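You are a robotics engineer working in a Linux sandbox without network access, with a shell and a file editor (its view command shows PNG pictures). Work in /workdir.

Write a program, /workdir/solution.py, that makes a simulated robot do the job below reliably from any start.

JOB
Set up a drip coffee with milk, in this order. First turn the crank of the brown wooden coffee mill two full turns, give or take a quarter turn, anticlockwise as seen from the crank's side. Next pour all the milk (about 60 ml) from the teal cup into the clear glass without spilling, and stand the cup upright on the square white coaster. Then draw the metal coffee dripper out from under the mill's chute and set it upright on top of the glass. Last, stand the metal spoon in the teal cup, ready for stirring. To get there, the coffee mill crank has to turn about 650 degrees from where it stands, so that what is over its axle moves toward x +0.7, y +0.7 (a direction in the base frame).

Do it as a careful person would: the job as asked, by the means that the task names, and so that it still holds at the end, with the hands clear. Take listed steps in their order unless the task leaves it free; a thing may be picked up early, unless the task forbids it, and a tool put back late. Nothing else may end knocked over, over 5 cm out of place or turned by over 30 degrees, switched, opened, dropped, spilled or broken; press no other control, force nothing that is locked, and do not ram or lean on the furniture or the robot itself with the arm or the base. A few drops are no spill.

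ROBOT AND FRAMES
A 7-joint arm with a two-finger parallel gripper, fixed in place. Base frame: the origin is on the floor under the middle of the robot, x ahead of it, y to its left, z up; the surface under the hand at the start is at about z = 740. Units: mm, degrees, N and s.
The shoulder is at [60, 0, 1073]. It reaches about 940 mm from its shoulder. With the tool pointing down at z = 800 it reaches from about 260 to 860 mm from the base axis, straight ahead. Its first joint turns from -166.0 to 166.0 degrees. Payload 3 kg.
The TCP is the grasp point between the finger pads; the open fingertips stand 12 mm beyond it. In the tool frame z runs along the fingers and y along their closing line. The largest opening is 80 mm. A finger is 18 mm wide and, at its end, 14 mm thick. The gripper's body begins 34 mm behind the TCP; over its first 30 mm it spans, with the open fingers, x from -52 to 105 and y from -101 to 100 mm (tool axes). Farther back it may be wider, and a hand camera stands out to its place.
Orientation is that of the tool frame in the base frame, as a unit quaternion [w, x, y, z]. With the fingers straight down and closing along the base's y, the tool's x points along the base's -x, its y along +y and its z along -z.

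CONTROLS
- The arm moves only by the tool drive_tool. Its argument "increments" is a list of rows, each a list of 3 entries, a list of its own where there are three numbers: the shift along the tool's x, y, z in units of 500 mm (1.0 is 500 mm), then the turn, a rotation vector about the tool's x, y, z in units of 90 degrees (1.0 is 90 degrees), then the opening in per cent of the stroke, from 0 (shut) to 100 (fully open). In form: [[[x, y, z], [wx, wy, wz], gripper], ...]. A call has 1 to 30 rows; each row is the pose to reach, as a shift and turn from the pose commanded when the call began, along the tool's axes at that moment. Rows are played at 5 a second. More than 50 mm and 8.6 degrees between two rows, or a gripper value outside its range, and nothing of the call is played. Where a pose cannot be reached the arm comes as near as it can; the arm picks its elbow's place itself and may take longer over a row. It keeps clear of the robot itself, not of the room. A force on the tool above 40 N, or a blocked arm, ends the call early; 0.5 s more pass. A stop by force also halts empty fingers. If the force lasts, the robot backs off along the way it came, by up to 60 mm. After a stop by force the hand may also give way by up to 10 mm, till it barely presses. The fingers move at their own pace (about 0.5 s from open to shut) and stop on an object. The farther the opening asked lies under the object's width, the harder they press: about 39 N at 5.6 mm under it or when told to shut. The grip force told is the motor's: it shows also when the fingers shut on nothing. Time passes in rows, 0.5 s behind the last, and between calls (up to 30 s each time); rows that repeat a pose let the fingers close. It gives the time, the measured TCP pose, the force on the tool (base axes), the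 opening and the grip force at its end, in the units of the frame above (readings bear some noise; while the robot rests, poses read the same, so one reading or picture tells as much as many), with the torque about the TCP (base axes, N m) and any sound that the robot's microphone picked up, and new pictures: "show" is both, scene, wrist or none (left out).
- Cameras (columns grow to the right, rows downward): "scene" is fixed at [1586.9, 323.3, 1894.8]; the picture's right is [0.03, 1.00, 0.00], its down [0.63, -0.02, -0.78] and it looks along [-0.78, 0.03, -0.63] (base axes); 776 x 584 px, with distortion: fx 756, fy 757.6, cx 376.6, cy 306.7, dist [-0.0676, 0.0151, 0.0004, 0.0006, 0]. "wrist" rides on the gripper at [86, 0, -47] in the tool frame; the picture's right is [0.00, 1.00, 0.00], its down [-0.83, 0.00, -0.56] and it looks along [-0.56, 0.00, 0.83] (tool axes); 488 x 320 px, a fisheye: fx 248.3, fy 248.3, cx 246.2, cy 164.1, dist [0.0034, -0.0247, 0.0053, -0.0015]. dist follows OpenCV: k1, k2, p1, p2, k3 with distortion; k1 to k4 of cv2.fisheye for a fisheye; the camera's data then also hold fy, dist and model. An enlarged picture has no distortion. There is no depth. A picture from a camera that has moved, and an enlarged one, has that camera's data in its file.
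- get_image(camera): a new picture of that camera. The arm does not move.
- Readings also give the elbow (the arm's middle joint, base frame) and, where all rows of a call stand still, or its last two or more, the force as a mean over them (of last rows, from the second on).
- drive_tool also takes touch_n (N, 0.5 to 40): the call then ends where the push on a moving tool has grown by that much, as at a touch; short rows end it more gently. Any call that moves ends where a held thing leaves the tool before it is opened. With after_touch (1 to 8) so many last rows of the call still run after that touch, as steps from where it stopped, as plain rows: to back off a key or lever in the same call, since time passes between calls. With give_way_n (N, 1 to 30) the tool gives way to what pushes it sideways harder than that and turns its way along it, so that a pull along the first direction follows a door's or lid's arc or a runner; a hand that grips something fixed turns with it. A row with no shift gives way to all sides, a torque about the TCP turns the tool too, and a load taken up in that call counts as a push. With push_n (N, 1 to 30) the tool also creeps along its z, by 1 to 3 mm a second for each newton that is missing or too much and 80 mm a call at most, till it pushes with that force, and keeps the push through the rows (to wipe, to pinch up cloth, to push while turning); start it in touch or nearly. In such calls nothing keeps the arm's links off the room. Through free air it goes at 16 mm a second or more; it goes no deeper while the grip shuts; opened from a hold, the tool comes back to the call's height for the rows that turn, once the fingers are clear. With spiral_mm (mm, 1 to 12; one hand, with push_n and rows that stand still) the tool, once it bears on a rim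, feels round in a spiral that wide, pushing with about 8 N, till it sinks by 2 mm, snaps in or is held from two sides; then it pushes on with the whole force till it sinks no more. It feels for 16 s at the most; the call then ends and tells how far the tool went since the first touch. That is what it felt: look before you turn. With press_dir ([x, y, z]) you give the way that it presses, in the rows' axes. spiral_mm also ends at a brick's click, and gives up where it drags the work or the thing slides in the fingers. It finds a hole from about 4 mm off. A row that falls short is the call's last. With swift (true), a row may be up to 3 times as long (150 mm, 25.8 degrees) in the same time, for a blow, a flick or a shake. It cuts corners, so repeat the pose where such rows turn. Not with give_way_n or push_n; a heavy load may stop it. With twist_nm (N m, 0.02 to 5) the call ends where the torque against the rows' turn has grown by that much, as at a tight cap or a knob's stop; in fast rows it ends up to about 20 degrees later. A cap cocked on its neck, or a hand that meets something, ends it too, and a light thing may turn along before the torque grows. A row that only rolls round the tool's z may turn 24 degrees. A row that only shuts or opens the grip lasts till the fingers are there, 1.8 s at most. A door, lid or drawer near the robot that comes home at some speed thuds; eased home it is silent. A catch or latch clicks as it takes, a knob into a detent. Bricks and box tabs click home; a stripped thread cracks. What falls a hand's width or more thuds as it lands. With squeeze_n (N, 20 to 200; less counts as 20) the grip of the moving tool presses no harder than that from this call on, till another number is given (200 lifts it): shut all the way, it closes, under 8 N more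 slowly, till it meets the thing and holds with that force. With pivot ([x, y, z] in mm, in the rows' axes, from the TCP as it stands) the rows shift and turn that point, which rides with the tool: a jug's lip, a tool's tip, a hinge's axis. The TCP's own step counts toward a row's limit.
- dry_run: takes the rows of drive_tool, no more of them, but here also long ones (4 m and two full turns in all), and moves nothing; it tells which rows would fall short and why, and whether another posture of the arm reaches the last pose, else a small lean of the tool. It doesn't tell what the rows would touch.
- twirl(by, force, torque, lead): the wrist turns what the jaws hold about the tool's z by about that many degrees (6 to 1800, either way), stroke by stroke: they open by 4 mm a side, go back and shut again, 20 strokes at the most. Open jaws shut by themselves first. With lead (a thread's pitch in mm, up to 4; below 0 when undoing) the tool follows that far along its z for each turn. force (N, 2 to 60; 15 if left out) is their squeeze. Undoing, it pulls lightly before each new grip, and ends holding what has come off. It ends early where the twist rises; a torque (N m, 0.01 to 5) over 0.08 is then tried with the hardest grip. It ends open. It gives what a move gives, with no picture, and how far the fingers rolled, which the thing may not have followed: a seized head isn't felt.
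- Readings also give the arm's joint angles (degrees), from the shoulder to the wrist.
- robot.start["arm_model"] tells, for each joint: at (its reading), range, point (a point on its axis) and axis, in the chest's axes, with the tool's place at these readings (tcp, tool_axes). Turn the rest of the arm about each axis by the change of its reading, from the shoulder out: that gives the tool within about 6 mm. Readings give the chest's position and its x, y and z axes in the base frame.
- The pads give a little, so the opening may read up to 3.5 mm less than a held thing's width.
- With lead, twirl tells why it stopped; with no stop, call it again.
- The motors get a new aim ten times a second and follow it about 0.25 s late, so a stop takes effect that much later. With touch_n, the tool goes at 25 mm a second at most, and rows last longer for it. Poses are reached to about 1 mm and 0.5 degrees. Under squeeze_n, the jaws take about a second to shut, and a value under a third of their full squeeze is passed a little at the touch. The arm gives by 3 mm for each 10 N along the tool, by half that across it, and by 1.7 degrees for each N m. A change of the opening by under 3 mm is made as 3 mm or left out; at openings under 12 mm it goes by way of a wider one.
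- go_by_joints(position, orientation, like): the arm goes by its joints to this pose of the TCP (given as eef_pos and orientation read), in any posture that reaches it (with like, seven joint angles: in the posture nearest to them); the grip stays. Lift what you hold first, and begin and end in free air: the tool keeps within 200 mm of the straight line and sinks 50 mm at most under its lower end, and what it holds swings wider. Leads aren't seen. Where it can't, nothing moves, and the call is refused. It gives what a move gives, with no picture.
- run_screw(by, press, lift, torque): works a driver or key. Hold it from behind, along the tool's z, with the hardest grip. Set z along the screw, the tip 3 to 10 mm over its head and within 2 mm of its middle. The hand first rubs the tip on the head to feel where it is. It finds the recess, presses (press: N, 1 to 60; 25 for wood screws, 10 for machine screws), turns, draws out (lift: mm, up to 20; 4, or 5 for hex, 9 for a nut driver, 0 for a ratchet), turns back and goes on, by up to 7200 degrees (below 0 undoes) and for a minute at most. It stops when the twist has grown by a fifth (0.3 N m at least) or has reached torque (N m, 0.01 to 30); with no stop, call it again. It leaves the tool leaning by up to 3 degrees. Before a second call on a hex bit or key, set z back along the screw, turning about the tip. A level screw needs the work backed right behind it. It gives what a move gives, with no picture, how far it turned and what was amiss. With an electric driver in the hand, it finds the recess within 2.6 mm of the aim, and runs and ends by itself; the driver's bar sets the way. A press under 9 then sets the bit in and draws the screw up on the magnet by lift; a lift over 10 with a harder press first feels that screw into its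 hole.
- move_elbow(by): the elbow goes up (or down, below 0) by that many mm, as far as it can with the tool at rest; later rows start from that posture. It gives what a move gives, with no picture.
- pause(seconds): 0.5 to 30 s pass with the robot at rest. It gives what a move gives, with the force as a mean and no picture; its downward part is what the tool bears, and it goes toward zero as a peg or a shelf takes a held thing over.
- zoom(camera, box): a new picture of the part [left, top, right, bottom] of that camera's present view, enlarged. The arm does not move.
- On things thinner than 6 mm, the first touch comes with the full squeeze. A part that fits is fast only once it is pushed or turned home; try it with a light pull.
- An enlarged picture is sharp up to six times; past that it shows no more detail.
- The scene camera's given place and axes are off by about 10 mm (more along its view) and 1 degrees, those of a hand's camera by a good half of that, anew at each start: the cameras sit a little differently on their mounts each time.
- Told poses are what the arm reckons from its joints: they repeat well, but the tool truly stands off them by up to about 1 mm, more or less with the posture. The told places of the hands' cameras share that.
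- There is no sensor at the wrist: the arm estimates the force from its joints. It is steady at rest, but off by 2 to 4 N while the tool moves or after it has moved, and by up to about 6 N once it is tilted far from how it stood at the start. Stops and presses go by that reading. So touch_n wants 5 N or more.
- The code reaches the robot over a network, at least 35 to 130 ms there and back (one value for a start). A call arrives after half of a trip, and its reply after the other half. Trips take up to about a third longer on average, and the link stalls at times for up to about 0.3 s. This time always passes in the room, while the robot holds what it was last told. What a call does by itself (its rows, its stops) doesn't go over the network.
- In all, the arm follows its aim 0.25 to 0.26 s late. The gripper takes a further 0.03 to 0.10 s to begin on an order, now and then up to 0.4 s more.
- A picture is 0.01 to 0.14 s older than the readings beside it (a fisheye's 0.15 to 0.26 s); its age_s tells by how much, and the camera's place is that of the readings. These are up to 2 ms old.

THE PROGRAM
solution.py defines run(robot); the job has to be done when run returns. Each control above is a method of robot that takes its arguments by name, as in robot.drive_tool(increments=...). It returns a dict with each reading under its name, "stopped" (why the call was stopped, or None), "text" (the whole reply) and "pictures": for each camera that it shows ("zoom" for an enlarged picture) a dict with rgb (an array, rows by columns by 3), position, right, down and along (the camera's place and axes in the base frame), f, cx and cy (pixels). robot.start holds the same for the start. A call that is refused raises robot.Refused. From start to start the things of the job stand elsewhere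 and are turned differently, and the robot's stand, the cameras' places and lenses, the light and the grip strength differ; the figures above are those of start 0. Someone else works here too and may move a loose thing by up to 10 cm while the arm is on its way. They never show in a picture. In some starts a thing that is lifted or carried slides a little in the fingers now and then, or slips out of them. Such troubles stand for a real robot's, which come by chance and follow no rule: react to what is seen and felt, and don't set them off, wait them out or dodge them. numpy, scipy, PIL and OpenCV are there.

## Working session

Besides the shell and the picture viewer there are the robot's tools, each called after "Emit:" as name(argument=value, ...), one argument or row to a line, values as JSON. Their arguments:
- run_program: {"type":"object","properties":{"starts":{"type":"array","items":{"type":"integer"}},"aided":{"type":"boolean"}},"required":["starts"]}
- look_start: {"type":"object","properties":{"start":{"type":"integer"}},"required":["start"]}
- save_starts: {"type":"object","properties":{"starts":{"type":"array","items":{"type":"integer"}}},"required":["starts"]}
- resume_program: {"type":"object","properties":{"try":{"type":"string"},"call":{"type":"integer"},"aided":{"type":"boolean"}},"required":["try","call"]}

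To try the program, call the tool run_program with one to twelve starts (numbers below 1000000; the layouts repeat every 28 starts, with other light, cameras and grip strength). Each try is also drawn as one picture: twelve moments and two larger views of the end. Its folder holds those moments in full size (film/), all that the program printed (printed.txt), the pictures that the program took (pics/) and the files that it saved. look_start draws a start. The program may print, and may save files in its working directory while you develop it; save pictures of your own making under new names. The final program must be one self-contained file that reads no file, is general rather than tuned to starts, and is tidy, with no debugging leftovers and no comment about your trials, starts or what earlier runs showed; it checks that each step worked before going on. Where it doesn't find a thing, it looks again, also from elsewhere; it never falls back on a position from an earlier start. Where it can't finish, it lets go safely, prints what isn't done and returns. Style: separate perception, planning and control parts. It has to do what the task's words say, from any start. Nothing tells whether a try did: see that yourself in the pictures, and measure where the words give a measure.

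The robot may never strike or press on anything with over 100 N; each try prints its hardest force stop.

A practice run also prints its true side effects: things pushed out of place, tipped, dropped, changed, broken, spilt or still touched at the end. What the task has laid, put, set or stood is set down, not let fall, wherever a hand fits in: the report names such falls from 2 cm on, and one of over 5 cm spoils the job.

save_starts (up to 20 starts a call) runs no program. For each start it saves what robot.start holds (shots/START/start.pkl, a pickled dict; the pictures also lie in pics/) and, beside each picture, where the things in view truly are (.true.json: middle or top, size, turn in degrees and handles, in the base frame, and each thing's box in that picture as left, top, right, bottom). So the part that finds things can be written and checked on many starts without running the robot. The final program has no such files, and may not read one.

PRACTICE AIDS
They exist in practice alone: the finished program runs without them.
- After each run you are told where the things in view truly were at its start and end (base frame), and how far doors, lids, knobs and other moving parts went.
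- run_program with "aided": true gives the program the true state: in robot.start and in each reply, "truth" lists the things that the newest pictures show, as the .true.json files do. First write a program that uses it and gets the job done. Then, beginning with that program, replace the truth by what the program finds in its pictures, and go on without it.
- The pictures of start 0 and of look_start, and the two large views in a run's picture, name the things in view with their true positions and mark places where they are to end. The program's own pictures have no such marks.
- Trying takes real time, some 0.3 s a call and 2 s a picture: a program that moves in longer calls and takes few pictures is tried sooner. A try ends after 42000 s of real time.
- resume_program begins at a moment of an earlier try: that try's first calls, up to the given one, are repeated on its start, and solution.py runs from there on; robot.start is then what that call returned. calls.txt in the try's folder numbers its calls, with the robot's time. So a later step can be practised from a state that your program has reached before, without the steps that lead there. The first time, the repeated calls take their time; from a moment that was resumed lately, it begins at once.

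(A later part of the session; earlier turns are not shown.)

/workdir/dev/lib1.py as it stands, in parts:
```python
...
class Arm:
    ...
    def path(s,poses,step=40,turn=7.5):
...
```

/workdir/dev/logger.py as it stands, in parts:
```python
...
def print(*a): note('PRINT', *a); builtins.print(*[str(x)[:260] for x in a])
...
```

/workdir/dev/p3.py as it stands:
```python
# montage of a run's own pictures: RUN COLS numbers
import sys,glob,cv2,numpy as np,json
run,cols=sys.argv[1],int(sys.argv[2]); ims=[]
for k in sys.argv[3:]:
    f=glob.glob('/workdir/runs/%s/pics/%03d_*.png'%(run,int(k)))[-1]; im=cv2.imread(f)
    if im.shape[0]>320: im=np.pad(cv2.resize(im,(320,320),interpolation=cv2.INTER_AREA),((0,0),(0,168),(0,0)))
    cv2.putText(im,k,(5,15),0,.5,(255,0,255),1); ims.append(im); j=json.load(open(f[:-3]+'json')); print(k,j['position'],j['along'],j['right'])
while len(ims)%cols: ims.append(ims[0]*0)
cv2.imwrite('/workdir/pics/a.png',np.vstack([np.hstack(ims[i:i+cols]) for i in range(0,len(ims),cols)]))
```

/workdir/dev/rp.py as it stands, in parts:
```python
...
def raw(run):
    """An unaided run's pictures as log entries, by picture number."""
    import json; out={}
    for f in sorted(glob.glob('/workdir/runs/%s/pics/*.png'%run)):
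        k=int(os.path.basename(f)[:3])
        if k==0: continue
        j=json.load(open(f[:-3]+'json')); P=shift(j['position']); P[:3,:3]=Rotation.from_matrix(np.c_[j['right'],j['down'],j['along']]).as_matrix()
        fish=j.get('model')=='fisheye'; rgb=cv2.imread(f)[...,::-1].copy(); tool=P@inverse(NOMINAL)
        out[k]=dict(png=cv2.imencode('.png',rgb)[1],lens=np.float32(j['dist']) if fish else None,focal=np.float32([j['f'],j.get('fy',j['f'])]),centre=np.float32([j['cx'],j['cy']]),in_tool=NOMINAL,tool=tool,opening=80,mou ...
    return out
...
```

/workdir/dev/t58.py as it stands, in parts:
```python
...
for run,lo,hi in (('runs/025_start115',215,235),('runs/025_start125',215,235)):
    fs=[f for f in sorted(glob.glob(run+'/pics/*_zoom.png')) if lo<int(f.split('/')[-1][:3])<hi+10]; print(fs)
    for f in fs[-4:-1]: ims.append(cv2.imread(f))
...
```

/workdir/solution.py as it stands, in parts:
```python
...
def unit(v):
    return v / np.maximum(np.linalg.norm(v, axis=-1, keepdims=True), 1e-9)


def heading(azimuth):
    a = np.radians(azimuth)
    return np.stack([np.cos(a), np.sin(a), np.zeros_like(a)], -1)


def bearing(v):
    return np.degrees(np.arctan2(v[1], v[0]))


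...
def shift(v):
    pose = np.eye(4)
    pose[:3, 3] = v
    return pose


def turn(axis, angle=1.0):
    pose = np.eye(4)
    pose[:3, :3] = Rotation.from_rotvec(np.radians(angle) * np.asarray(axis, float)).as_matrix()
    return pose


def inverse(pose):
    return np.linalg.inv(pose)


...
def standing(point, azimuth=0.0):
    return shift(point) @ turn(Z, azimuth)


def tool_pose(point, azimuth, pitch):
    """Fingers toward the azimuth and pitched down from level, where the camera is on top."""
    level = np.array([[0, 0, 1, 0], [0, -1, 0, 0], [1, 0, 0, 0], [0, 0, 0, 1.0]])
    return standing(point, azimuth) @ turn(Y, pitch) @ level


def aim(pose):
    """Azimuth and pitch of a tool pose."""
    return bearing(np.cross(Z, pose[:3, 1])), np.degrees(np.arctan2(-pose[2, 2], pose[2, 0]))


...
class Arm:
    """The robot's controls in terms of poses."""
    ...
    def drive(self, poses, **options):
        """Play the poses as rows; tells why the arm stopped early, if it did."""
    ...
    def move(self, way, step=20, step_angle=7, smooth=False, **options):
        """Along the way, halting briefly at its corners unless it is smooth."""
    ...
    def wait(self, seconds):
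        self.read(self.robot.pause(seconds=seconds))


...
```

Emit:
run_program(
  starts=[132,137,160,164,144,159,155,166],
)

```text
start 132: the program ran to its end; ended at 582 s after 344 calls; force stops 0; side effects: none; picture: runs/028_start132/film.png
truly, at the start (base frame, mm): coffee mill crank middle [311.0, 524.0, 897.0], turned to 70.0 degrees (shut 0.0, open 360.0); tooth mug middle [556.0, 386.0, 790.0], turned -88.0 degrees; glass middle [684.0, 329.0, 788.0], turned -26.0 degrees; blank coaster middle [723.0, 222.0, 742.0], turned 57.0 degrees; coffee dripper middle [339.0, 424.0, 782.0], turned -45.0 degrees; spoon middle [481.0, 141.0, 745.0], turned -45.0 degrees; coffee mill hopper middle [350.0, 435.0, 930.0], turned to 0.0 degrees (shut 0.0, open 5.0); coffee mill middle [352.0, 437.0, 822.0], turned -45.0 degrees; sugar pot lid middle [380.0, 567.0, 807.0], turned to -0.0 degrees (shut 0.0, open 100.0); sunday lid middle [477.0, 453.0, 764.0], turned to -0.0 degrees (shut 0.0, open 95.0); knitting machine needle six middle [200.0, 636.0, 915.0], slid to -0.0 (shut 0.0, open 24.0); knitting machine needle five middle [184.0, 628.0, 915.0], slid to -0.0 (shut 0.0, open 24.0); saturday lid middle [501.0, 478.0, 764.0], turned to -0.0 degrees (shut 0.0, open 95.0); knitting machine needle four middle [167.0, 624.0, 915.0], slid to -0.0 (shut 0.0, open 24.0); friday lid middle [525.0, 502.0, 764.0], turned to -0.0 degrees (shut 0.0, open 95.0); sugar pot middle [382.0, 566.0, 771.0], turned -135.0 degrees
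truly, at the end (base frame, mm): coffee mill crank middle [300.0, 516.0, 918.0], turned to 754.3 degrees (shut 0.0, open 360.0); tooth mug middle [724.0, 224.0, 794.0], turned -176.0 degrees; glass middle [684.0, 329.0, 788.0], turned -26.0 degrees; blank coaster middle [723.0, 222.0, 742.0], turned 57.0 degrees; coffee dripper middle [686.0, 329.0, 865.0], turned -81.0 degrees; spoon middle [730.0, 240.0, 816.0], turned -113.0 degrees; lime press lever middle [797.0, 557.0, 1127.0], turned to -0.0 degrees (shut 0.0, open 63.0); lime press ram middle [785.0, 544.0, 974.0], slid to -0.0 (shut 0.0, open 49.0); coffee mill hopper middle [349.0, 438.0, 930.0], turned to 0.0 degrees (shut 0.0, open 5.0); noodle pot middle [792.0, 28.0, 880.0], turned 45.0 degrees; lime press middle [778.0, 537.0, 883.0], turned 135.0 degrees
truly, parts that move: coffee mill crank turns from 0 (shut) to 360 (open) degrees: 70 at the start, 70 to 754.3 on the way, 754.3 at the end; coffee mill hopper turns from 0 (shut) to 5 (open) degrees: 0 at the start, 0 to 0 on the way, 0 at the end; sugar pot lid turns from 0 (shut) to 100 (open) degrees: -0 at the start, -0 to -0 on the way, -0 at the end; sunday lid turns from 0 (shut) to 95 (open) degrees: -0 at the start, -0 to -0 on the way, -0 at the end; knitting machine needle six slides from 0 (shut) to 24 (open) mm: -0 at the start, -0 to -0 on the way, -0 at the end; knitting machine needle five slides from 0 (shut) to 24 (open) mm: -0 at the start, -0 to -0 on the way, -0 at the end; saturday lid turns from 0 (shut) to 95 (open) degrees: -0 at the start, -0 to -0 on the way, -0 at the end; knitting machine needle four slides from 0 (shut) to 24 (open) mm: -0 at the start, -0 to -0 on the way, -0 at the end
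The drip coffee is set up

start 137: the program ran to its end; ended at 576 s after 347 calls; force stops 0; side effects: none; picture: runs/028_start137/film.png
truly, at the start (base frame, mm): coffee mill crank middle [346.0, 560.0, 897.0], turned to 70.0 degrees (shut 0.0, open 360.0); tooth mug middle [681.0, 193.0, 790.0], turned -177.0 degrees; glass middle [581.0, 291.0, 788.0], turned -34.0 degrees; blank coaster middle [730.0, 361.0, 742.0], turned 146.0 degrees; coffee dripper middle [375.0, 460.0, 782.0], turned -45.0 degrees; spoon middle [516.0, 177.0, 745.0], turned -45.0 degrees; coffee mill hopper middle [385.0, 470.0, 930.0], turned to 0.0 degrees (shut 0.0, open 5.0); coffee mill middle [387.0, 472.0, 822.0], turned -45.0 degrees; knitting machine needle five middle [220.0, 663.0, 915.0], slid to -0.0 (shut 0.0, open 24.0); knitting machine needle six middle [235.0, 672.0, 915.0], slid to -0.0 (shut 0.0, open 24.0); knitting machine needle four middle [202.0, 659.0, 915.0], slid to -0.0 (shut 0.0, open 24.0); knitting machine needle seven middle [248.0, 684.0, 915.0], slid to -0.0 (shut 0.0, open 24.0); knitting machine needle three middle [185.0, 661.0, 915.0], slid to -0.0 (shut 0.0, open 24.0); knitting machine needle eight middle [256.0, 700.0, 915.0], slid to -0.0 (shut 0.0, open 24.0); knitting machine needle two middle [168.0, 667.0, 915.0], slid to -0.0 (shut 0.0, open 24.0); knitting machine needle nine middle [260.0, 717.0, 915.0], slid to -0.0 (shut 0.0, open 24.0)
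truly, at the end (base frame, mm): coffee mill crank middle [335.0, 551.0, 919.0], turned to 751.3 degrees (shut 0.0, open 360.0); tooth mug middle [729.0, 361.0, 794.0], turned -156.0 degrees; glass middle [581.0, 291.0, 788.0], turned -34.0 degrees; blank coaster middle [730.0, 361.0, 742.0], turned 146.0 degrees; coffee dripper middle [581.0, 290.0, 865.0], turned -65.0 degrees; spoon middle [725.0, 378.0, 816.0], turned -75.0 degrees; coffee mill hopper middle [385.0, 473.0, 930.0], turned to 0.0 degrees (shut 0.0, open 5.0); lime press lever middle [833.0, 592.0, 1127.0], turned to -0.0 degrees (shut 0.0, open 63.0)
truly, parts that move: coffee mill crank turns from 0 (shut) to 360 (open) degrees: 70 at the start, 69.7 to 751.3 on the way, 751.3 at the end; coffee mill hopper turns from 0 (shut) to 5 (open) degrees: 0 at the start, 0 to 0 on the way, 0 at the end; knitting machine needle five slides from 0 (shut) to 24 (open) mm: -0 at the start, -0 to -0 on the way, -0 at the end; knitting machine needle six slides from 0 (shut) to 24 (open) mm: -0 at the start, -0 to -0 on the way, -0 at the end; knitting machine needle four slides from 0 (shut) to 24 (open) mm: -0 at the start, -0 to -0 on the way, -0 at the end; knitting machine needle seven slides from 0 (shut) to 24 (open) mm: -0 at the start, -0 to -0 on the way, -0 at the end; knitting machine needle three slides from 0 (shut) to 24 (open) mm: -0 at the start, -0 to -0 on the way, -0 at the end; knitting machine needle eight slides from 0 (shut) to 24 (open) mm: -0 at the start, -0 to -0 on the way, -0 at the end
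The drip coffee is set up

start 160: the program ran to its end; ended at 553 s after 344 calls; force stops 0; side effects: none; picture: runs/028_start160/film.png
truly, at the start (base frame, mm): coffee mill crank middle [311.0, 524.0, 897.0], turned to 70.0 degrees (shut 0.0, open 360.0); tooth mug middle [556.0, 386.0, 790.0], turned -88.0 degrees; glass middle [684.0, 329.0, 788.0], turned -26.0 degrees; blank coaster middle [723.0, 222.0, 742.0], turned 57.0 degrees; coffee dripper middle [339.0, 424.0, 782.0], turned -45.0 degrees; spoon middle [481.0, 142.0, 745.0], turned -45.0 degrees; coffee mill hopper middle [350.0, 435.0, 930.0], turned to 0.0 degrees (shut 0.0, open 5.0); coffee mill middle [352.0, 437.0, 822.0], turned -45.0 degrees; sunday lid middle [477.0, 454.0, 764.0], turned to -0.0 degrees (shut 0.0, open 95.0); saturday lid middle [501.0, 478.0, 764.0], turned to -0.0 degrees (shut 0.0, open 95.0); sugar pot lid middle [380.0, 567.0, 807.0], turned to -0.0 degrees (shut 0.0, open 100.0); friday lid middle [525.0, 502.0, 764.0], turned to -0.0 degrees (shut 0.0, open 95.0)
truly, at the end (base frame, mm): coffee mill crank middle [299.0, 516.0, 918.0], turned to 754.0 degrees (shut 0.0, open 360.0); tooth mug middle [723.0, 225.0, 794.0], turned -177.0 degrees; glass middle [684.0, 329.0, 788.0], turned -26.0 degrees; blank coaster middle [723.0, 222.0, 742.0], turned 57.0 degrees; coffee dripper middle [684.0, 329.0, 865.0], turned -73.0 degrees; spoon middle [729.0, 241.0, 816.0], turned -113.0 degrees; lime press lever middle [797.0, 557.0, 1127.0], turned to -0.0 degrees (shut 0.0, open 63.0); lime press ram middle [785.0, 545.0, 974.0], slid to -0.0 (shut 0.0, open 49.0); coffee mill hopper middle [349.0, 437.0, 930.0], turned to 0.0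 degrees (shut 0.0, open 5.0); noodle pot middle [792.0, 29.0, 880.0], turned 45.0 degrees; lime press middle [778.0, 538.0, 883.0], turned 135.0 degrees
truly, parts that move: coffee mill crank turns from 0 (shut) to 360 (open) degrees: 70 at the start, 70 to 754 on the way, 754 at the end; coffee mill hopper turns from 0 (shut) to 5 (open) degrees: 0 at the start, 0 to 0 on the way, 0 at the end; sunday lid turns from 0 (shut) to 95 (open) degrees: -0 at the start, -0 to -0 on the way, -0 at the end; saturday lid turns from 0 (shut) to 95 (open) degrees: -0 at the start, -0 to -0 on the way, -0 at the end; sugar pot lid turns from 0 (shut) to 100 (open) degrees: -0 at the start, -0 to -0 on the way, -0 at the end; friday lid turns from 0 (shut) to 95 (open) degrees: -0 at the start, -0 to -0 on the way, -0 at the end; knitting machine needle five slides from 0 (shut) to 24 (open) mm: -0 at the start, -0 to -0 on the way, -0 at the end; knitting machine needle six slides from 0 (shut) to 24 (open) mm: -0 at the start, -0 to -0 on the way, -0 at the end
The drip coffee is set up

start 164: the program ran to its end; ended at 595 s after 347 calls; force stops 0; side effects: none; picture: runs/028_start164/film.png
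truly, at the start (base frame, mm): coffee mill crank middle [346.0, 560.0, 897.0], turned to 70.0 degrees (shut 0.0, open 360.0); tooth mug middle [431.0, 323.0, 790.0], turned 115.0 degrees; glass middle [743.0, 383.0, 788.0], turned -25.0 degrees; blank coaster middle [700.0, 228.0, 742.0], turned -114.0 degrees; coffee dripper middle [375.0, 460.0, 782.0], turned -45.0 degrees; spoon middle [516.0, 177.0, 745.0], turned -45.0 degrees
truly, at the end (base frame, mm): coffee mill crank middle [335.0, 551.0, 918.0], turned to 753.1 degrees (shut 0.0, open 360.0); tooth mug middle [702.0, 232.0, 794.0], turned 39.0 degrees; glass middle [743.0, 383.0, 788.0], turned -25.0 degrees; blank coaster middle [700.0, 228.0, 742.0], turned -114.0 degrees; coffee dripper middle [744.0, 382.0, 865.0], turned -79.0 degrees; spoon middle [708.0, 248.0, 816.0], turned -114.0 degrees; lime press lever middle [833.0, 592.0, 1127.0], turned to -0.0 degrees (shut 0.0, open 63.0); lime press ram middle [820.0, 580.0, 974.0], slid to -0.0 (shut 0.0, open 49.0); lime press middle [813.0, 573.0, 883.0], turned 135.0 degrees; coffee mill hopper middle [385.0, 473.0, 930.0], turned to 0.0 degrees (shut 0.0, open 5.0)
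truly, parts that move: coffee mill crank turns from 0 (shut) to 360 (open) degrees: 70 at the start, 69 to 753.1 on the way, 753.1 at the end; coffee mill hopper turns from 0 (shut) to 5 (open) degrees: 0 at the start, 0 to 0 on the way, 0 at the end; lime press lever turns from 0 (shut) to 63 (open) degrees: -0 at the start, -0 to -0 on the way, -0 at the end; lime press ram slides from 0 (shut) to 49 (open) mm: -0 at the start, -0 to -0 on the way, -0 at the end; friday lid turns from 0 (shut) to 95 (open) degrees: -0 at the start, -0 to -0 on the way, -0 at the end; sugar pot lid turns from 0 (shut) to 100 (open) degrees: -0 at the start, -0 to -0 on the way, -0 at the end; saturday lid turns from 0 (shut) to 95 (open) degrees: -0 at the start, -0 to -0 on the way, -0 at the end; salt pot lid turns from 0 (shut) to 100 (open) degrees: -0 at the start, -0 to -0 on the way, -0 at the end
The drip coffee is set up

start 144: the program ran to its end; ended at 574 s after 346 calls; force stops 0; side effects: none; picture: runs/028_start144/film.png
truly, at the start (base frame, mm): coffee mill crank middle [418.0, -205.0, 897.0], turned to 70.0 degrees (shut 0.0, open 360.0); tooth mug middle [94.0, -542.0, 790.0], turned 143.0 degrees; glass middle [322.0, -535.0, 788.0], turned -138.0 degrees; blank coaster middle [209.0, -383.0, 742.0], turned -11.0 degrees; coffee dripper middle [318.0, -233.0, 782.0], turned -135.0 degrees; spoon middle [35.0, -375.0, 745.0], turned -135.0 degrees; coffee mill hopper middle [329.0, -244.0, 930.0], turned to 0.0 degrees (shut 0.0, open 5.0); coffee mill middle [331.0, -246.0, 822.0], turned -135.0 degrees; knitting machine needle seven middle [543.0, -106.0, 915.0], slid to -0.0 (shut 0.0, open 24.0); knitting machine needle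 eight middle [558.0, -115.0, 915.0], slid to -0.0 (shut 0.0, open 24.0); knitting machine needle five middle [522.0, -78.0, 915.0], slid to -0.0 (shut 0.0, open 24.0); sugar pot lid middle [461.0, -274.0, 807.0], turned to -0.0 degrees (shut 0.0, open 100.0); knitting machine needle nine middle [575.0, -118.0, 915.0], slid to -0.0 (shut 0.0, open 24.0); knitting machine needle four middle [518.0, -61.0, 915.0], slid to -0.0 (shut 0.0, open 24.0); knitting machine needle ten middle [593.0, -117.0, 915.0], slid to -0.0 (shut 0.0, open 24.0); knitting machine needle three middle [519.0, -43.0, 915.0], slid to -0.0 (shut 0.0, open 24.0)
truly, at the end (base frame, mm): coffee mill crank middle [410.0, -194.0, 917.0], turned to 755.1 degrees (shut 0.0, open 360.0); tooth mug middle [209.0, -380.0, 794.0], turned -12.0 degrees; glass middle [322.0, -535.0, 788.0], turned -138.0 degrees; blank coaster middle [209.0, -383.0, 742.0], turned -11.0 degrees; coffee dripper middle [324.0, -536.0, 865.0], turned 120.0 degrees; spoon middle [216.0, -364.0, 816.0], turned -112.0 degrees; lime press lever middle [451.0, -691.0, 1127.0], turned to -0.0 degrees (shut 0.0, open 63.0); lime press ram middle [438.0, -679.0, 974.0], slid to -0.0 (shut 0.0, open 49.0); lime press middle [431.0, -672.0, 883.0], turned 45.0 degrees; coffee mill hopper middle [331.0, -243.0, 930.0], turned to 0.0 degrees (shut 0.0, open 5.0)
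truly, parts that move: coffee mill crank turns from 0 (shut) to 360 (open) degrees: 70 at the start, 69.9 to 755.1 on the way, 755.1 at the end; coffee mill hopper turns from 0 (shut) to 5 (open) degrees: 0 at the start, 0 to 0 on the way, 0 at the end; knitting machine needle seven slides from 0 (shut) to 24 (open) mm: -0 at the start, -0 to -0 on the way, -0 at the end; knitting machine needle eight slides from 0 (shut) to 24 (open) mm: -0 at the start, -0 to -0 on the way, -0 at the end; knitting machine needle five slides from 0 (shut) to 24 (open) mm: -0 at the start, -0 to -0 on the way, -0 at the end; sugar pot lid turns from 0 (shut) to 100 (open) degrees: -0 at the start, -0 to -0 on the way, -0 at the end; knitting machine needle nine slides from 0 (shut) to 24 (open) mm: -0 at the start, -0 to -0 on the way, -0 at the end; knitting machine needle four slides from 0 (shut) to 24 (open) mm: -0 at the start, -0 to -0 on the way, -0 at the end
The drip coffee is set up

start 159: the program ran to its end; ended at 559 s after 346 calls; force stops 0; side effects: none; picture: runs/028_start159/film.png
truly, at the start (base frame, mm): coffee mill crank middle [205.0, 489.0, 897.0], turned to 70.0 degrees (shut 0.0, open 360.0); tooth mug middle [333.0, 247.0, 790.0], turned 130.0 degrees; glass middle [534.0, 342.0, 788.0], turned 20.0 degrees; blank coaster middle [589.0, 165.0, 742.0], turned -55.0 degrees; coffee dripper middle [233.0, 389.0, 782.0], turned -45.0 degrees; spoon middle [375.0, 106.0, 745.0], turned -45.0 degrees; coffee mill hopper middle [244.0, 400.0, 930.0], turned to 0.0 degrees (shut 0.0, open 5.0); coffee mill middle [246.0, 401.0, 822.0], turned -45.0 degrees; sunday lid middle [371.0, 418.0, 764.0], turned to -0.0 degrees (shut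 0.0, open 95.0)
truly, at the end (base frame, mm): coffee mill crank middle [193.0, 481.0, 918.0], turned to 753.1 degrees (shut 0.0, open 360.0); tooth mug middle [590.0, 169.0, 794.0], turned -70.0 degrees; glass middle [534.0, 342.0, 788.0], turned 20.0 degrees; blank coaster middle [589.0, 165.0, 742.0], turned -55.0 degrees; coffee dripper middle [535.0, 341.0, 865.0], turned -118.0 degrees; spoon middle [597.0, 184.0, 816.0], turned -115.0 degrees; lime press lever middle [691.0, 522.0, 1127.0], turned to -0.0 degrees (shut 0.0, open 63.0); lime press ram middle [679.0, 509.0, 974.0], slid to -0.0 (shut 0.0, open 49.0); coffee mill hopper middle [243.0, 403.0, 930.0], turned to 0.0 degrees (shut 0.0, open 5.0); lime press middle [672.0, 502.0, 883.0], turned 135.0 degrees
truly, parts that move: coffee mill crank turns from 0 (shut) to 360 (open) degrees: 70 at the start, 70 to 753.1 on the way, 753.1 at the end; coffee mill hopper turns from 0 (shut) to 5 (open) degrees: 0 at the start, 0 to 0 on the way, 0 at the end; sunday lid turns from 0 (shut) to 95 (open) degrees: -0 at the start, -0 to -0 on the way, -0 at the end; knitting machine needle nine slides from 0 (shut) to 24 (open) mm: -0 at the start, -0 to -0 on the way, -0 at the end; sugar pot lid turns from 0 (shut) to 100 (open) degrees: -0 at the start, -0 to -0 on the way, -0 at the end; knitting machine crank turns from 0 (shut) to 360 (open) degrees: 0 at the start, 0 to 0 on the way, 0 at the end; knitting machine needle ring turns from 0 (shut) to 360 (open) degrees: 0 at the start, 0 to 0 on the way, 0 at the end; salt pot lid turns from 0 (shut) to 100 (open) degrees: -0 at the start, -0 to -0 on the way, -0 at the end
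The drip coffee is set up

start 155: the program ran to its end; ended at 627 s after 378 calls; force stops 0; side effects: none; picture: runs/028_start155/film.png
truly, at the start (base frame, mm): coffee mill crank middle [311.0, 595.0, 897.0], turned to 70.0 degrees (shut 0.0, open 360.0); tooth mug middle [553.0, 466.0, 790.0], turned 156.0 degrees; glass middle [455.0, 345.0, 788.0], turned 153.0 degrees; blank coaster middle [682.0, 414.0, 742.0], turned 105.0 degrees; coffee dripper middle [339.0, 495.0, 782.0], turned -45.0 degrees; spoon middle [481.0, 212.0, 745.0], turned -45.0 degrees; knitting machine crank middle [58.0, 652.0, 918.0], turned to 0.0 degrees (shut 0.0, open 360.0); knitting machine needle two middle [133.0, 702.0, 915.0], slid to -0.0 (shut 0.0, open 24.0); knitting machine needle three middle [149.0, 696.0, 915.0], slid to -0.0 (shut 0.0, open 24.0); knitting machine needle one middle [119.0, 713.0, 915.0], slid to -0.0 (shut 0.0, open 24.0); knitting machine needle four middle [167.0, 695.0, 915.0], slid to -0.0 (shut 0.0, open 24.0); coffee mill hopper middle [350.0, 506.0, 930.0], turned to 0.0 degrees (shut 0.0, open 5.0); knitting machine needle twenty-two middle [108.0, 727.0, 915.0], slid to -0.0 (shut 0.0, open 24.0); knitting machine needle five middle [184.0, 699.0, 915.0], slid to -0.0 (shut 0.0, open 24.0); knitting machine needle twenty-one middle [102.0, 743.0, 915.0], slid to -0.0 (shut 0.0, open 24.0); knitting machine needle twenty middle [100.0, 761.0, 915.0], slid to -0.0 (shut 0.0, open 24.0)
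truly, at the end (base frame, mm): coffee mill crank middle [299.0, 588.0, 918.0], turned to 752.4 degrees (shut 0.0, open 360.0); tooth mug middle [687.0, 413.0, 794.0], turned 144.0 degrees; glass middle [455.0, 345.0, 788.0], turned 153.0 degrees; blank coaster middle [682.0, 414.0, 742.0], turned 105.0 degrees; coffee dripper middle [456.0, 346.0, 865.0], turned -15.0 degrees; spoon middle [704.0, 410.0, 816.0], turned 166.0 degrees; coffee mill hopper middle [349.0, 509.0, 930.0], turned to 0.0 degrees (shut 0.0, open 5.0); coffee mill middle [351.0, 511.0, 822.0], turned -46.0 degrees; lime press lever middle [797.0, 628.0, 1127.0], turned to -0.0 degrees (shut 0.0, open 63.0)
truly, parts that move: coffee mill crank turns from 0 (shut) to 360 (open) degrees: 70 at the start, 70 to 752.4 on the way, 752.4 at the end; knitting machine crank turns from 0 (shut) to 360 (open) degrees: 0 at the start, 0 to 0 on the way, 0 at the end; knitting machine needle two slides from 0 (shut) to 24 (open) mm: -0 at the start, -0 to -0 on the way, -0 at the end; knitting machine needle three slides from 0 (shut) to 24 (open) mm: -0 at the start, -0 to -0 on the way, -0 at the end; knitting machine needle one slides from 0 (shut) to 24 (open) mm: -0 at the start, -0 to -0 on the way, -0 at the end; knitting machine needle four slides from 0 (shut) to 24 (open) mm: -0 at the start, -0 to -0 on the way, -0 at the end; coffee mill hopper turns from 0 (shut) to 5 (open) degrees: 0 at the start, 0 to 0 on the way, 0 at the end; knitting machine needle twenty-two slides from 0 (shut) to 24 (open) mm: -0 at the start, -0 to -0 on the way, -0 at the end
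The drip coffee is set up

start 166: the program ran to its end; ended at 610 s after 378 calls; force stops 0; side effects: none; picture: runs/028_start166/film.png
truly, at the start (base frame, mm): coffee mill crank middle [240.0, 595.0, 897.0], turned to 70.0 degrees (shut 0.0, open 360.0); tooth mug middle [628.0, 331.0, 790.0], turned -82.0 degrees; glass middle [404.0, 320.0, 788.0], turned -50.0 degrees; blank coaster middle [553.0, 424.0, 742.0], turned 174.0 degrees; coffee dripper middle [269.0, 495.0, 782.0], turned -45.0 degrees; spoon middle [410.0, 212.0, 745.0], turned -45.0 degrees; coffee mill hopper middle [279.0, 506.0, 930.0], turned to 0.0 degrees (shut 0.0, open 5.0); coffee mill middle [281.0, 507.0, 822.0], turned -45.0 degrees; knitting machine needle five middle [114.0, 699.0, 915.0], slid to -0.0 (shut 0.0, open 24.0); knitting machine needle six middle [129.0, 707.0, 915.0], slid to -0.0 (shut 0.0, open 24.0); knitting machine needle four middle [96.0, 695.0, 915.0], slid to -0.0 (shut 0.0, open 24.0); knitting machine needle seven middle [142.0, 719.0, 915.0], slid to -0.0 (shut 0.0, open 24.0); sugar pot lid middle [310.0, 638.0, 807.0], turned to -0.0 degrees (shut 0.0, open 100.0); knitting machine needle three middle [79.0, 696.0, 915.0], slid to -0.0 (shut 0.0, open 24.0); sunday lid middle [406.0, 524.0, 764.0], turned to -0.0 degrees (shut 0.0, open 95.0); knitting machine needle two middle [62.0, 702.0, 915.0], slid to -0.0 (shut 0.0, open 24.0)
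truly, at the end (base frame, mm): coffee mill crank middle [229.0, 586.0, 917.0], turned to 755.7 degrees (shut 0.0, open 360.0); tooth mug middle [552.0, 427.0, 794.0], turned -81.0 degrees; glass middle [404.0, 320.0, 788.0], turned -50.0 degrees; blank coaster middle [553.0, 424.0, 742.0], turned 174.0 degrees; coffee dripper middle [405.0, 319.0, 865.0], turned -90.0 degrees; spoon middle [544.0, 442.0, 816.0], turned -63.0 degrees; coffee mill hopper middle [279.0, 507.0, 930.0], turned to 0.0 degrees (shut 0.0, open 5.0); lime press lever middle [727.0, 628.0, 1127.0], turned to -0.0 degrees (shut 0.0, open 63.0); coffee mill middle [281.0, 509.0, 822.0], turned -46.0 degrees
truly, parts that move: coffee mill crank turns from 0 (shut) to 360 (open) degrees: 70 at the start, 70 to 755.7 on the way, 755.7 at the end; coffee mill hopper turns from 0 (shut) to 5 (open) degrees: 0 at the start, 0 to 0 on the way, 0 at the end; knitting machine needle five slides from 0 (shut) to 24 (open) mm: -0 at the start, -0 to -0 on the way, -0 at the end; knitting machine needle six slides from 0 (shut) to 24 (open) mm: -0 at the start, -0 to -0 on the way, -0 at the end; knitting machine needle four slides from 0 (shut) to 24 (open) mm: -0 at the start, -0 to -0 on the way, -0 at the end; knitting machine needle seven slides from 0 (shut) to 24 (open) mm: -0 at the start, -0 to -0 on the way, -0 at the end; sugar pot lid turns from 0 (shut) to 100 (open) degrees: -0 at the start, -0 to -0 on the way, -0 at the end; knitting machine needle three slides from 0 (shut) to 24 (open) mm: -0 at the start, -0 to -0 on the way, -0 at the end
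The drip coffee is set up
```

```bash
cd /workdir; md5sum solution.py runs/028_start*/solution.py; ls runs | tail -12; for r in runs/028_start*; do echo $r; cat $r/printed.txt; done; ls runs/028_start132/film
```

```text
62fbdb991802e35970cfaf8c3416ea05  solution.py
62fbdb991802e35970cfaf8c3416ea05  runs/028_start132/solution.py
62fbdb991802e35970cfaf8c3416ea05  runs/028_start137/solution.py
62fbdb991802e35970cfaf8c3416ea05  runs/028_start144/solution.py
62fbdb991802e35970cfaf8c3416ea05  runs/028_start155/solution.py
62fbdb991802e35970cfaf8c3416ea05  runs/028_start159/solution.py
62fbdb991802e35970cfaf8c3416ea05  runs/028_start160/solution.py
62fbdb991802e35970cfaf8c3416ea05  runs/028_start164/solution.py
62fbdb991802e35970cfaf8c3416ea05  runs/028_start166/solution.py
026_start133
026_start135
026_start137
026_start138
028_start132
028_start137
028_start144
028_start155
028_start159
028_start160
028_start164
028_start166
runs/028_start132
The drip coffee is set up
runs/028_start137
The drip coffee is set up
runs/028_start144
The drip coffee is set up
runs/028_start155
The drip coffee is set up
runs/028_start159
The drip coffee is set up
runs/028_start160
The drip coffee is set up
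runs/028_start164
The drip coffee is set up
runs/028_start166
The drip coffee is set up
00_0s.png
01_34s.png
02_52s.png
03_108s.png
04_138s.png
05_174s.png
06_205s.png
07_257s.png
08_324s.png
09_406s.png
10_481s.png
11_582s.png
```

View /workdir/runs/028_start132/film.png

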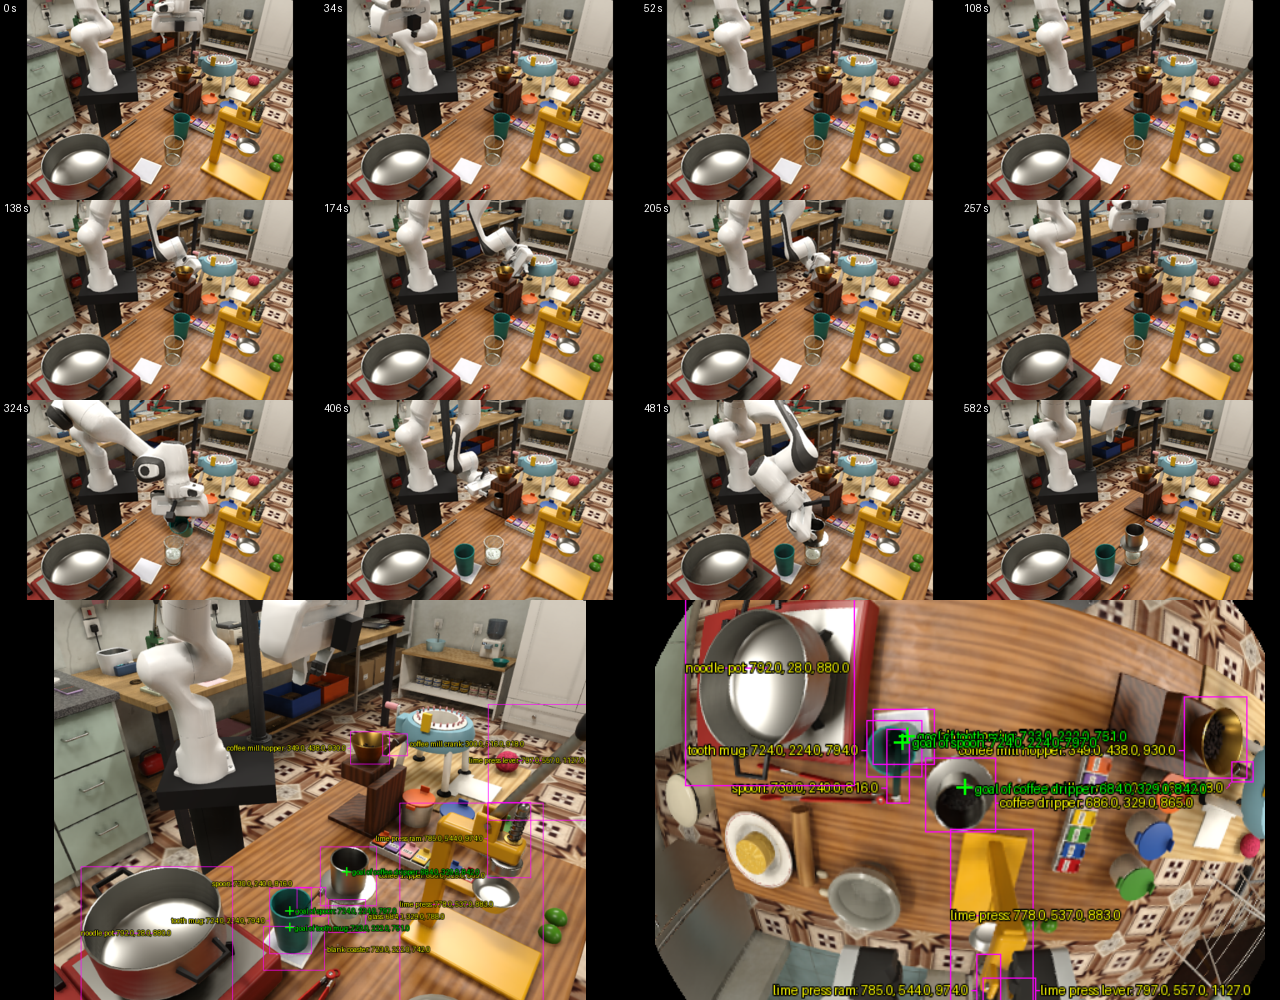

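```bash
cd /workdir; cat > dev/p4.py <<'E'
# the cup and the glass after the pour, for each run
import sys,glob,cv2,numpy as np,os
ims=[]
for run in sys.argv[1:]:
    fs=sorted(glob.glob('/workdir/runs/%s/pics/*.png'%run)); groups=[[]]
    for f in fs:
        if f.endswith('zoom.png'): groups[-1].append(f)
        elif groups[-1]: groups.append([])
    big=[g for g in groups if len(g)>=10]; g=big[1] if len(big)>1 else big[0]; print(run,[len(x) for x in groups])
    for f,share in ((g[3],.3),(g[6],.05)):
        im=cv2.imread(f); h=im.shape[0]; c=int(h*share); im=cv2.resize(im[c:h-c,c:h-c],(360,360),interpolation=cv2.INTER_AREA)
        cv2.putText(im,run[4:]+' '+os.path.basename(f)[:3],(5,15),0,.5,(255,0,255),1); ims.append(im)
while len(ims)%4: ims.append(ims[0]*0)
cv2.imwrite('/workdir/pics/a.png',np.vstack([np.hstack(ims[i:i+4]) for i in range(0,len(ims),4)]))
E
python dev/p4.py $(ls runs | grep ^028)
```

```text
028_start132 [4, 10, 1, 11, 4, 6, 1, 4]
028_start137 [4, 10, 1, 10, 4, 6, 1, 4]
028_start144 [4, 10, 1, 1, 10, 4, 6, 4]
028_start155 [4, 10, 1, 10, 4, 6, 4, 1, 4]
028_start159 [4, 10, 1, 1, 10, 4, 6, 1, 4]
028_start160 [4, 10, 1, 1, 11, 4, 6, 1, 4]
028_start164 [4, 10, 1, 1, 10, 4, 6, 1, 4]
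028_start166 [4, 10, 1, 10, 4, 6, 4, 1, 4]
```

View /workdir/pics/a.png

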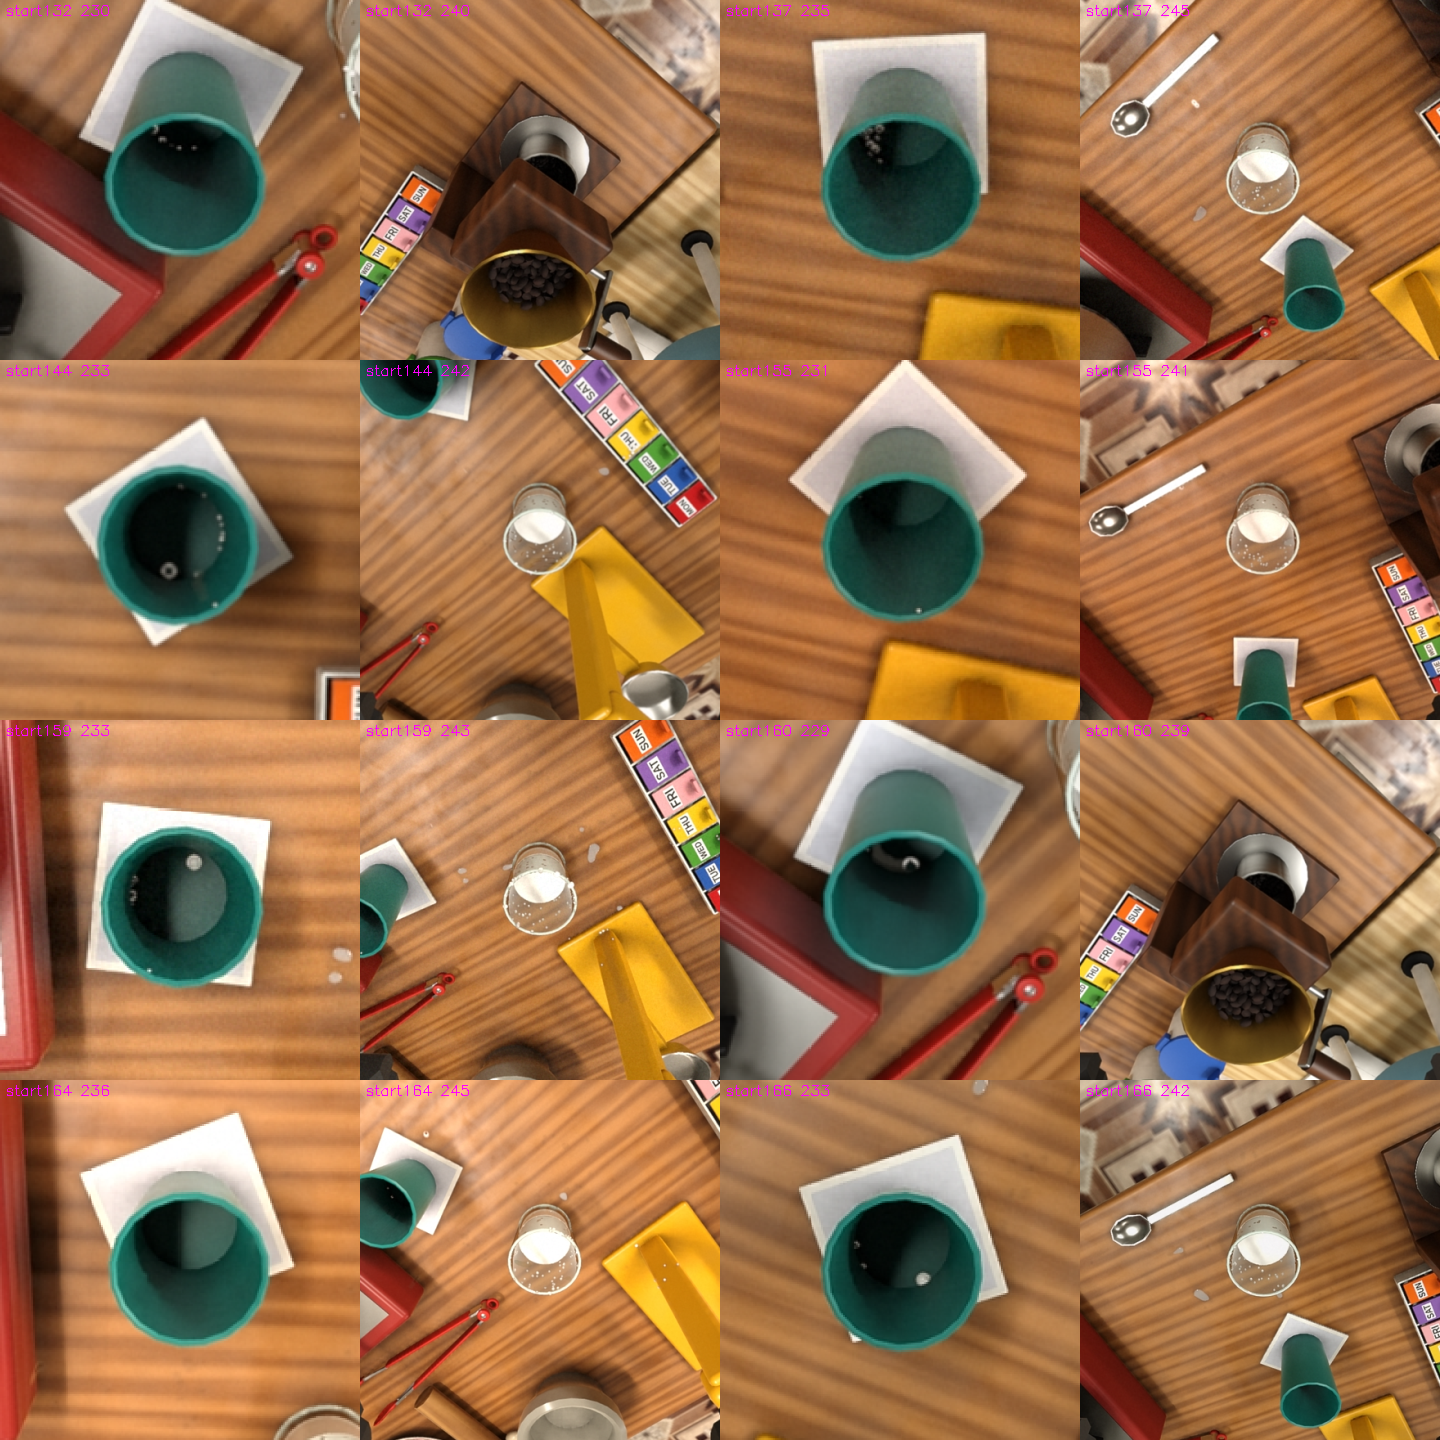

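```bash
cd /workdir; cp solution.py /tmp/solution_v7.py; for s in 159 166 137; do echo $s; awk 'NR>185 && NR<225' runs/028_start$s/calls.txt | awk '{printf "%s:%s:%s ",$1,$2,substr($4,1,5)}'; echo; done; cat runs/028_start159/pics/000_scene.json | head -c 600; python dev/p3.py 028_start159 3 $(ls runs/028_start159/pics | grep wrist.png | cut -c1-3 | awk '$1>185 && $1<225') 
```

```text
159
186:331.2:drive 187:334.2:drive 188:335.3:drive 189:337.1:drive 190:340.6:drive 191:343.8:go_by 192:344.8:pause 193:344.8:zoom 194:346.8:go_by 195:347.9:pause 196:347.9:zoom 197:350.0:go_by 198:351.1:pause 199:351.1:zoom 200:353.3:go_by 201:354.3:pause 202:354.4:zoom 203:357.8:go_by 204:358.8:pause 205:358.9:zoom 206:361.9:go_by 207:362.9:pause 208:362.9:zoom 209:365.0:go_by 210:366.1:pause 211:366.1:zoom 212:368.4:go_by 213:369.5:pause 214:369.5:zoom 215:373.2:go_by 216:374.2:pause 217:374.3:zoom 218:376.1:go_by 219:377.1:pause 220:377.1:zoom 221:386.8:go_by 222:387.8:drive 223:392.5:drive 224:393.6:pause 
166
186:332.1:drive 187:335.1:drive 188:336.2:drive 189:337.9:drive 190:341.5:drive 191:345.2:go_by 192:346.3:pause 193:346.3:zoom 194:348.4:go_by 195:349.4:pause 196:349.5:zoom 197:351.6:go_by 198:352.6:pause 199:352.7:zoom 200:354.9:go_by 201:355.9:pause 202:356.0:zoom 203:359.7:go_by 204:360.8:pause 205:360.8:zoom 206:364.0:go_by 207:365.0:pause 208:365.1:zoom 209:367.2:go_by 210:368.3:pause 211:368.3:zoom 212:370.4:go_by 213:371.4:pause 214:371.5:zoom 215:374.0:go_by 216:375.0:pause 217:375.1:zoom 218:376.9:go_by 219:377.9:pause 220:378.0:zoom 221:385.7:go_by 222:386.7:drive 223:391.0:drive 224:392.1:pause 
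137
186:332.6:pause 187:332.7:get_i 188:335.0:drive 189:336.0:drive 190:338.9:drive 191:340.1:drive 192:341.9:drive 193:345.7:drive 194:349.4:go_by 195:350.5:pause 196:350.6:zoom 197:352.7:go_by 198:353.8:pause 199:353.8:zoom 200:356.0:go_by 201:357.1:pause 202:357.2:zoom 203:359.5:go_by 204:360.5:pause 205:360.6:zoom 206:364.7:go_by 207:365.8:pause 208:365.9:zoom 209:368.7:go_by 210:369.8:pause 211:369.9:zoom 212:372.1:go_by 213:373.2:pause 214:373.3:zoom 215:375.8:go_by 216:376.9:pause 217:377.1:zoom 218:380.5:go_by 219:381.5:pause 220:381.6:zoom 221:383.6:go_by 222:384.7:pause 223:384.7:zoom 224:391.7:go_by 
{"position": [930.9, -68.2, 1446.3], "right": [0.4641, 0.8858, 0.0], "down": [0.5704, -0.2989, -0.7651], "along": [-0.6777, 0.3551, -0.644], "f": 643.8, "cx": 376.6, "cy": 306.7, "fy": 645.2, "dist": [-0.0676, 0.0151, 0.0004, 0.0006, 0], "model": "radial", "age_s": 0.023}190 [476.2, 389.4, 1040.8] [0.0506, -0.0435, -0.9978] [-0.6293, -0.7771, 0.002]
195 [558.6, 307.6, 929.6] [-0.4569, 0.3742, -0.807] [-0.6323, -0.7747, -0.0011]
197 [558.6, 307.6, 929.6] [-0.4569, 0.3742, -0.807] [-0.6323, -0.7747, -0.0011]
207 [549.9, 228.9, 1041.3] [0.0384, -0.056, -0.9977] [-0.8449, -0.5349, -0.0024]
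212 [574.1, 185.4, 949.7] [0.0378, -0.0557, -0.9978] [-0.845, -0.5346, -0.0022]
214 [574.1, 185.4, 949.7] [0.0378, -0.0556, -0.9978] [-0.845, -0.5347, -0.0023]
```

```bash
cd /workdir; for s in 159 166 137; do echo $s; awk 'NR>152 && NR<188' runs/028_start$s/calls.txt | awk '{printf "%s:%s:%s ",$1,$2,substr($4,1,5)}'; echo; done; cat dev/exp_tail.py | head -30
```

```text
159
153:275.2:drive 154:277.5:drive 155:278.6:drive 156:279.8:drive 157:280.8:pause 158:280.8:get_i 159:286.8:drive 160:292.5:drive 161:293.6:pause 162:293.6:get_i 163:294.7:pause 164:294.7:zoom 165:297.4:drive 166:298.4:pause 167:298.4:get_i 168:299.5:pause 169:299.6:get_i 170:304.0:drive 171:308.4:drive 172:311.9:pause 173:316.1:drive 174:316.9:move_ 175:320.4:drive 176:321.4:pause 177:321.5:get_i 178:322.6:pause 179:322.6:zoom 180:325.7:drive 181:326.7:pause 182:326.8:get_i 183:327.8:pause 184:327.9:get_i 185:330.3:drive 186:331.2:drive 187:334.2:drive 
166
153:282.5:drive 154:284.6:drive 155:286.3:drive 156:287.5:drive 157:288.6:pause 158:288.6:get_i 159:292.0:drive 160:295.0:drive 161:296.0:pause 162:296.1:get_i 163:297.2:pause 164:297.2:get_i 165:299.6:drive 166:300.6:pause 167:300.7:get_i 168:301.8:pause 169:301.8:get_i 170:306.1:drive 171:310.1:drive 172:313.6:pause 173:317.1:drive 174:318.0:move_ 175:321.5:drive 176:322.6:pause 177:322.6:get_i 178:323.7:pause 179:323.7:zoom 180:326.8:drive 181:327.8:pause 182:327.9:get_i 183:328.9:pause 184:329.0:get_i 185:331.2:drive 186:332.1:drive 187:335.1:drive 
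137
153:282.3:drive 154:284.5:drive 155:285.6:pause 156:285.7:get_i 157:286.7:drive 158:289.0:drive 159:290.2:drive 160:291.4:drive 161:292.4:pause 162:292.5:get_i 163:297.4:drive 164:298.5:pause 165:298.6:get_i 166:299.8:pause 167:299.8:get_i 168:302.3:drive 169:303.4:pause 170:303.5:get_i 171:304.6:pause 172:304.7:get_i 173:308.8:drive 174:312.6:drive 175:316.2:pause 176:319.6:drive 177:320.5:move_ 178:324.8:drive 179:325.9:pause 180:326.0:get_i 181:327.1:pause 182:327.2:zoom 183:330.3:drive 184:331.4:pause 185:331.5:get_i 186:332.6:pause 187:332.7:get_i 

def run(robot):
    np.set_printoptions(suppress=True, linewidth=200, legacy='1.25')
    arm = Arm(robot)
    def tell(tag):
        r = robot.pause(seconds=0.5); p = robot.get_image(camera='wrist')
        c = [t for t in p['truth'] if t['name'] == 'tooth mug']
        print(tag, r['t'], np.round(r['eef_pos'], 1), 'w', r['width'], 'f', r['finger_force'], 'cup', (np.round(c[0]['centre'], 1), c[0].get('tilt'), round(c[0]['yaw'])) if c else None)
    tell('start')
    arm.jaws(0); tell('shut')
    for dz in (25, 20, 20, 20, 20, 20):
        try: arm.move([shift(dz * Z) @ arm.goal])
        except Trouble as t: print(str(t)[:50]); tell('lost'); return
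        tell('up')
```

```bash
cd /workdir; cat > dev/exp_pour.py <<'E'

def run(robot):
    np.set_printoptions(suppress=True, linewidth=200, legacy='1.25')
    arm = Arm(robot); arm.opening = 0; brink = arm.pose
    pitch = min((52, 40, 66), key=lambda p: abs(aim(brink)[1] - 40 - p)); grip = tool_pose([-{52: 3, 40: 6, 66: 0}[pitch], 0, 85], 0, pitch)
    cup = brink @ inverse(grip); azimuth = bearing(cup[:3, 2]); taper = 4.57
    lip = cup[:3, 3] + 100 * cup[:3, 2] + 35 * unit(np.cross(np.cross(Z, cup[:3, 2]), cup[:3, 2]))
    h = lambda tilt: max(12, 8 + 28 * np.tan(np.radians(90 - taper - tilt)))
    def tipped(tilt): return shift(Z * (h(tilt) - h(40)) + heading(azimuth) * DX * min(1, (tilt - 40) / 10)) @ standing(lip, azimuth) @ turn(Y, tilt - 40) @ inverse(standing(lip, azimuth)) @ brink
    print('pitch', pitch, aim(brink), 'lip', lip.round())
    way = [tipped(t) for t in TILTS]
    arm.drive(np.array(way)); arm.wait(3)
    arm.move([tipped(t) for t in (92, 80, 70, 60, 50, 40)], step=15, step_angle=5, smooth=True)
    up = shift(170 * Z) @ standing(lip, azimuth) @ shift([-40, 0, 0]) @ turn(Y, -40) @ inverse(standing(lip, azimuth)) @ brink
    arm.move([shift(60 * Z) @ brink, up]); arm.wait(1)
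    p = robot.get_image(camera='scene')['pictures']['scene']; d = np.array([lip[0], lip[1], 750]) - p['position']
    c = np.array([p['cx'], p['cy']]) + p['f'] * np.array([d @ p['right'], d @ p['down']]) / (d @ p['along']); r = p['f'] * 210 / np.linalg.norm(d)
    z = robot.zoom(camera='scene', box=[int(max(0, c[0] - r)), int(max(0, c[1] - .7 * r)), int(min(775, c[0] + r)), int(min(583, c[1] + .7 * r))])['pictures']['zoom']['rgb']
    cv2.imwrite('table.png', z[..., ::-1]); cv2.imwrite('hand.png', robot.get_image(camera='wrist')['pictures']['wrist']['rgb'][..., ::-1])
E
cat > dev/mkp.sh <<'E'
cd /workdir; cat /tmp/solution_v7.py > solution.py; echo "DX, TILTS = $1, $2" >> solution.py; cat dev/exp_pour.py >> solution.py; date
E
sh dev/mkp.sh 0 "np.r_[42:56:2, 56:90:0.6, 90:106:1.5]"
```

```text
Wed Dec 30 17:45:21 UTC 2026
```

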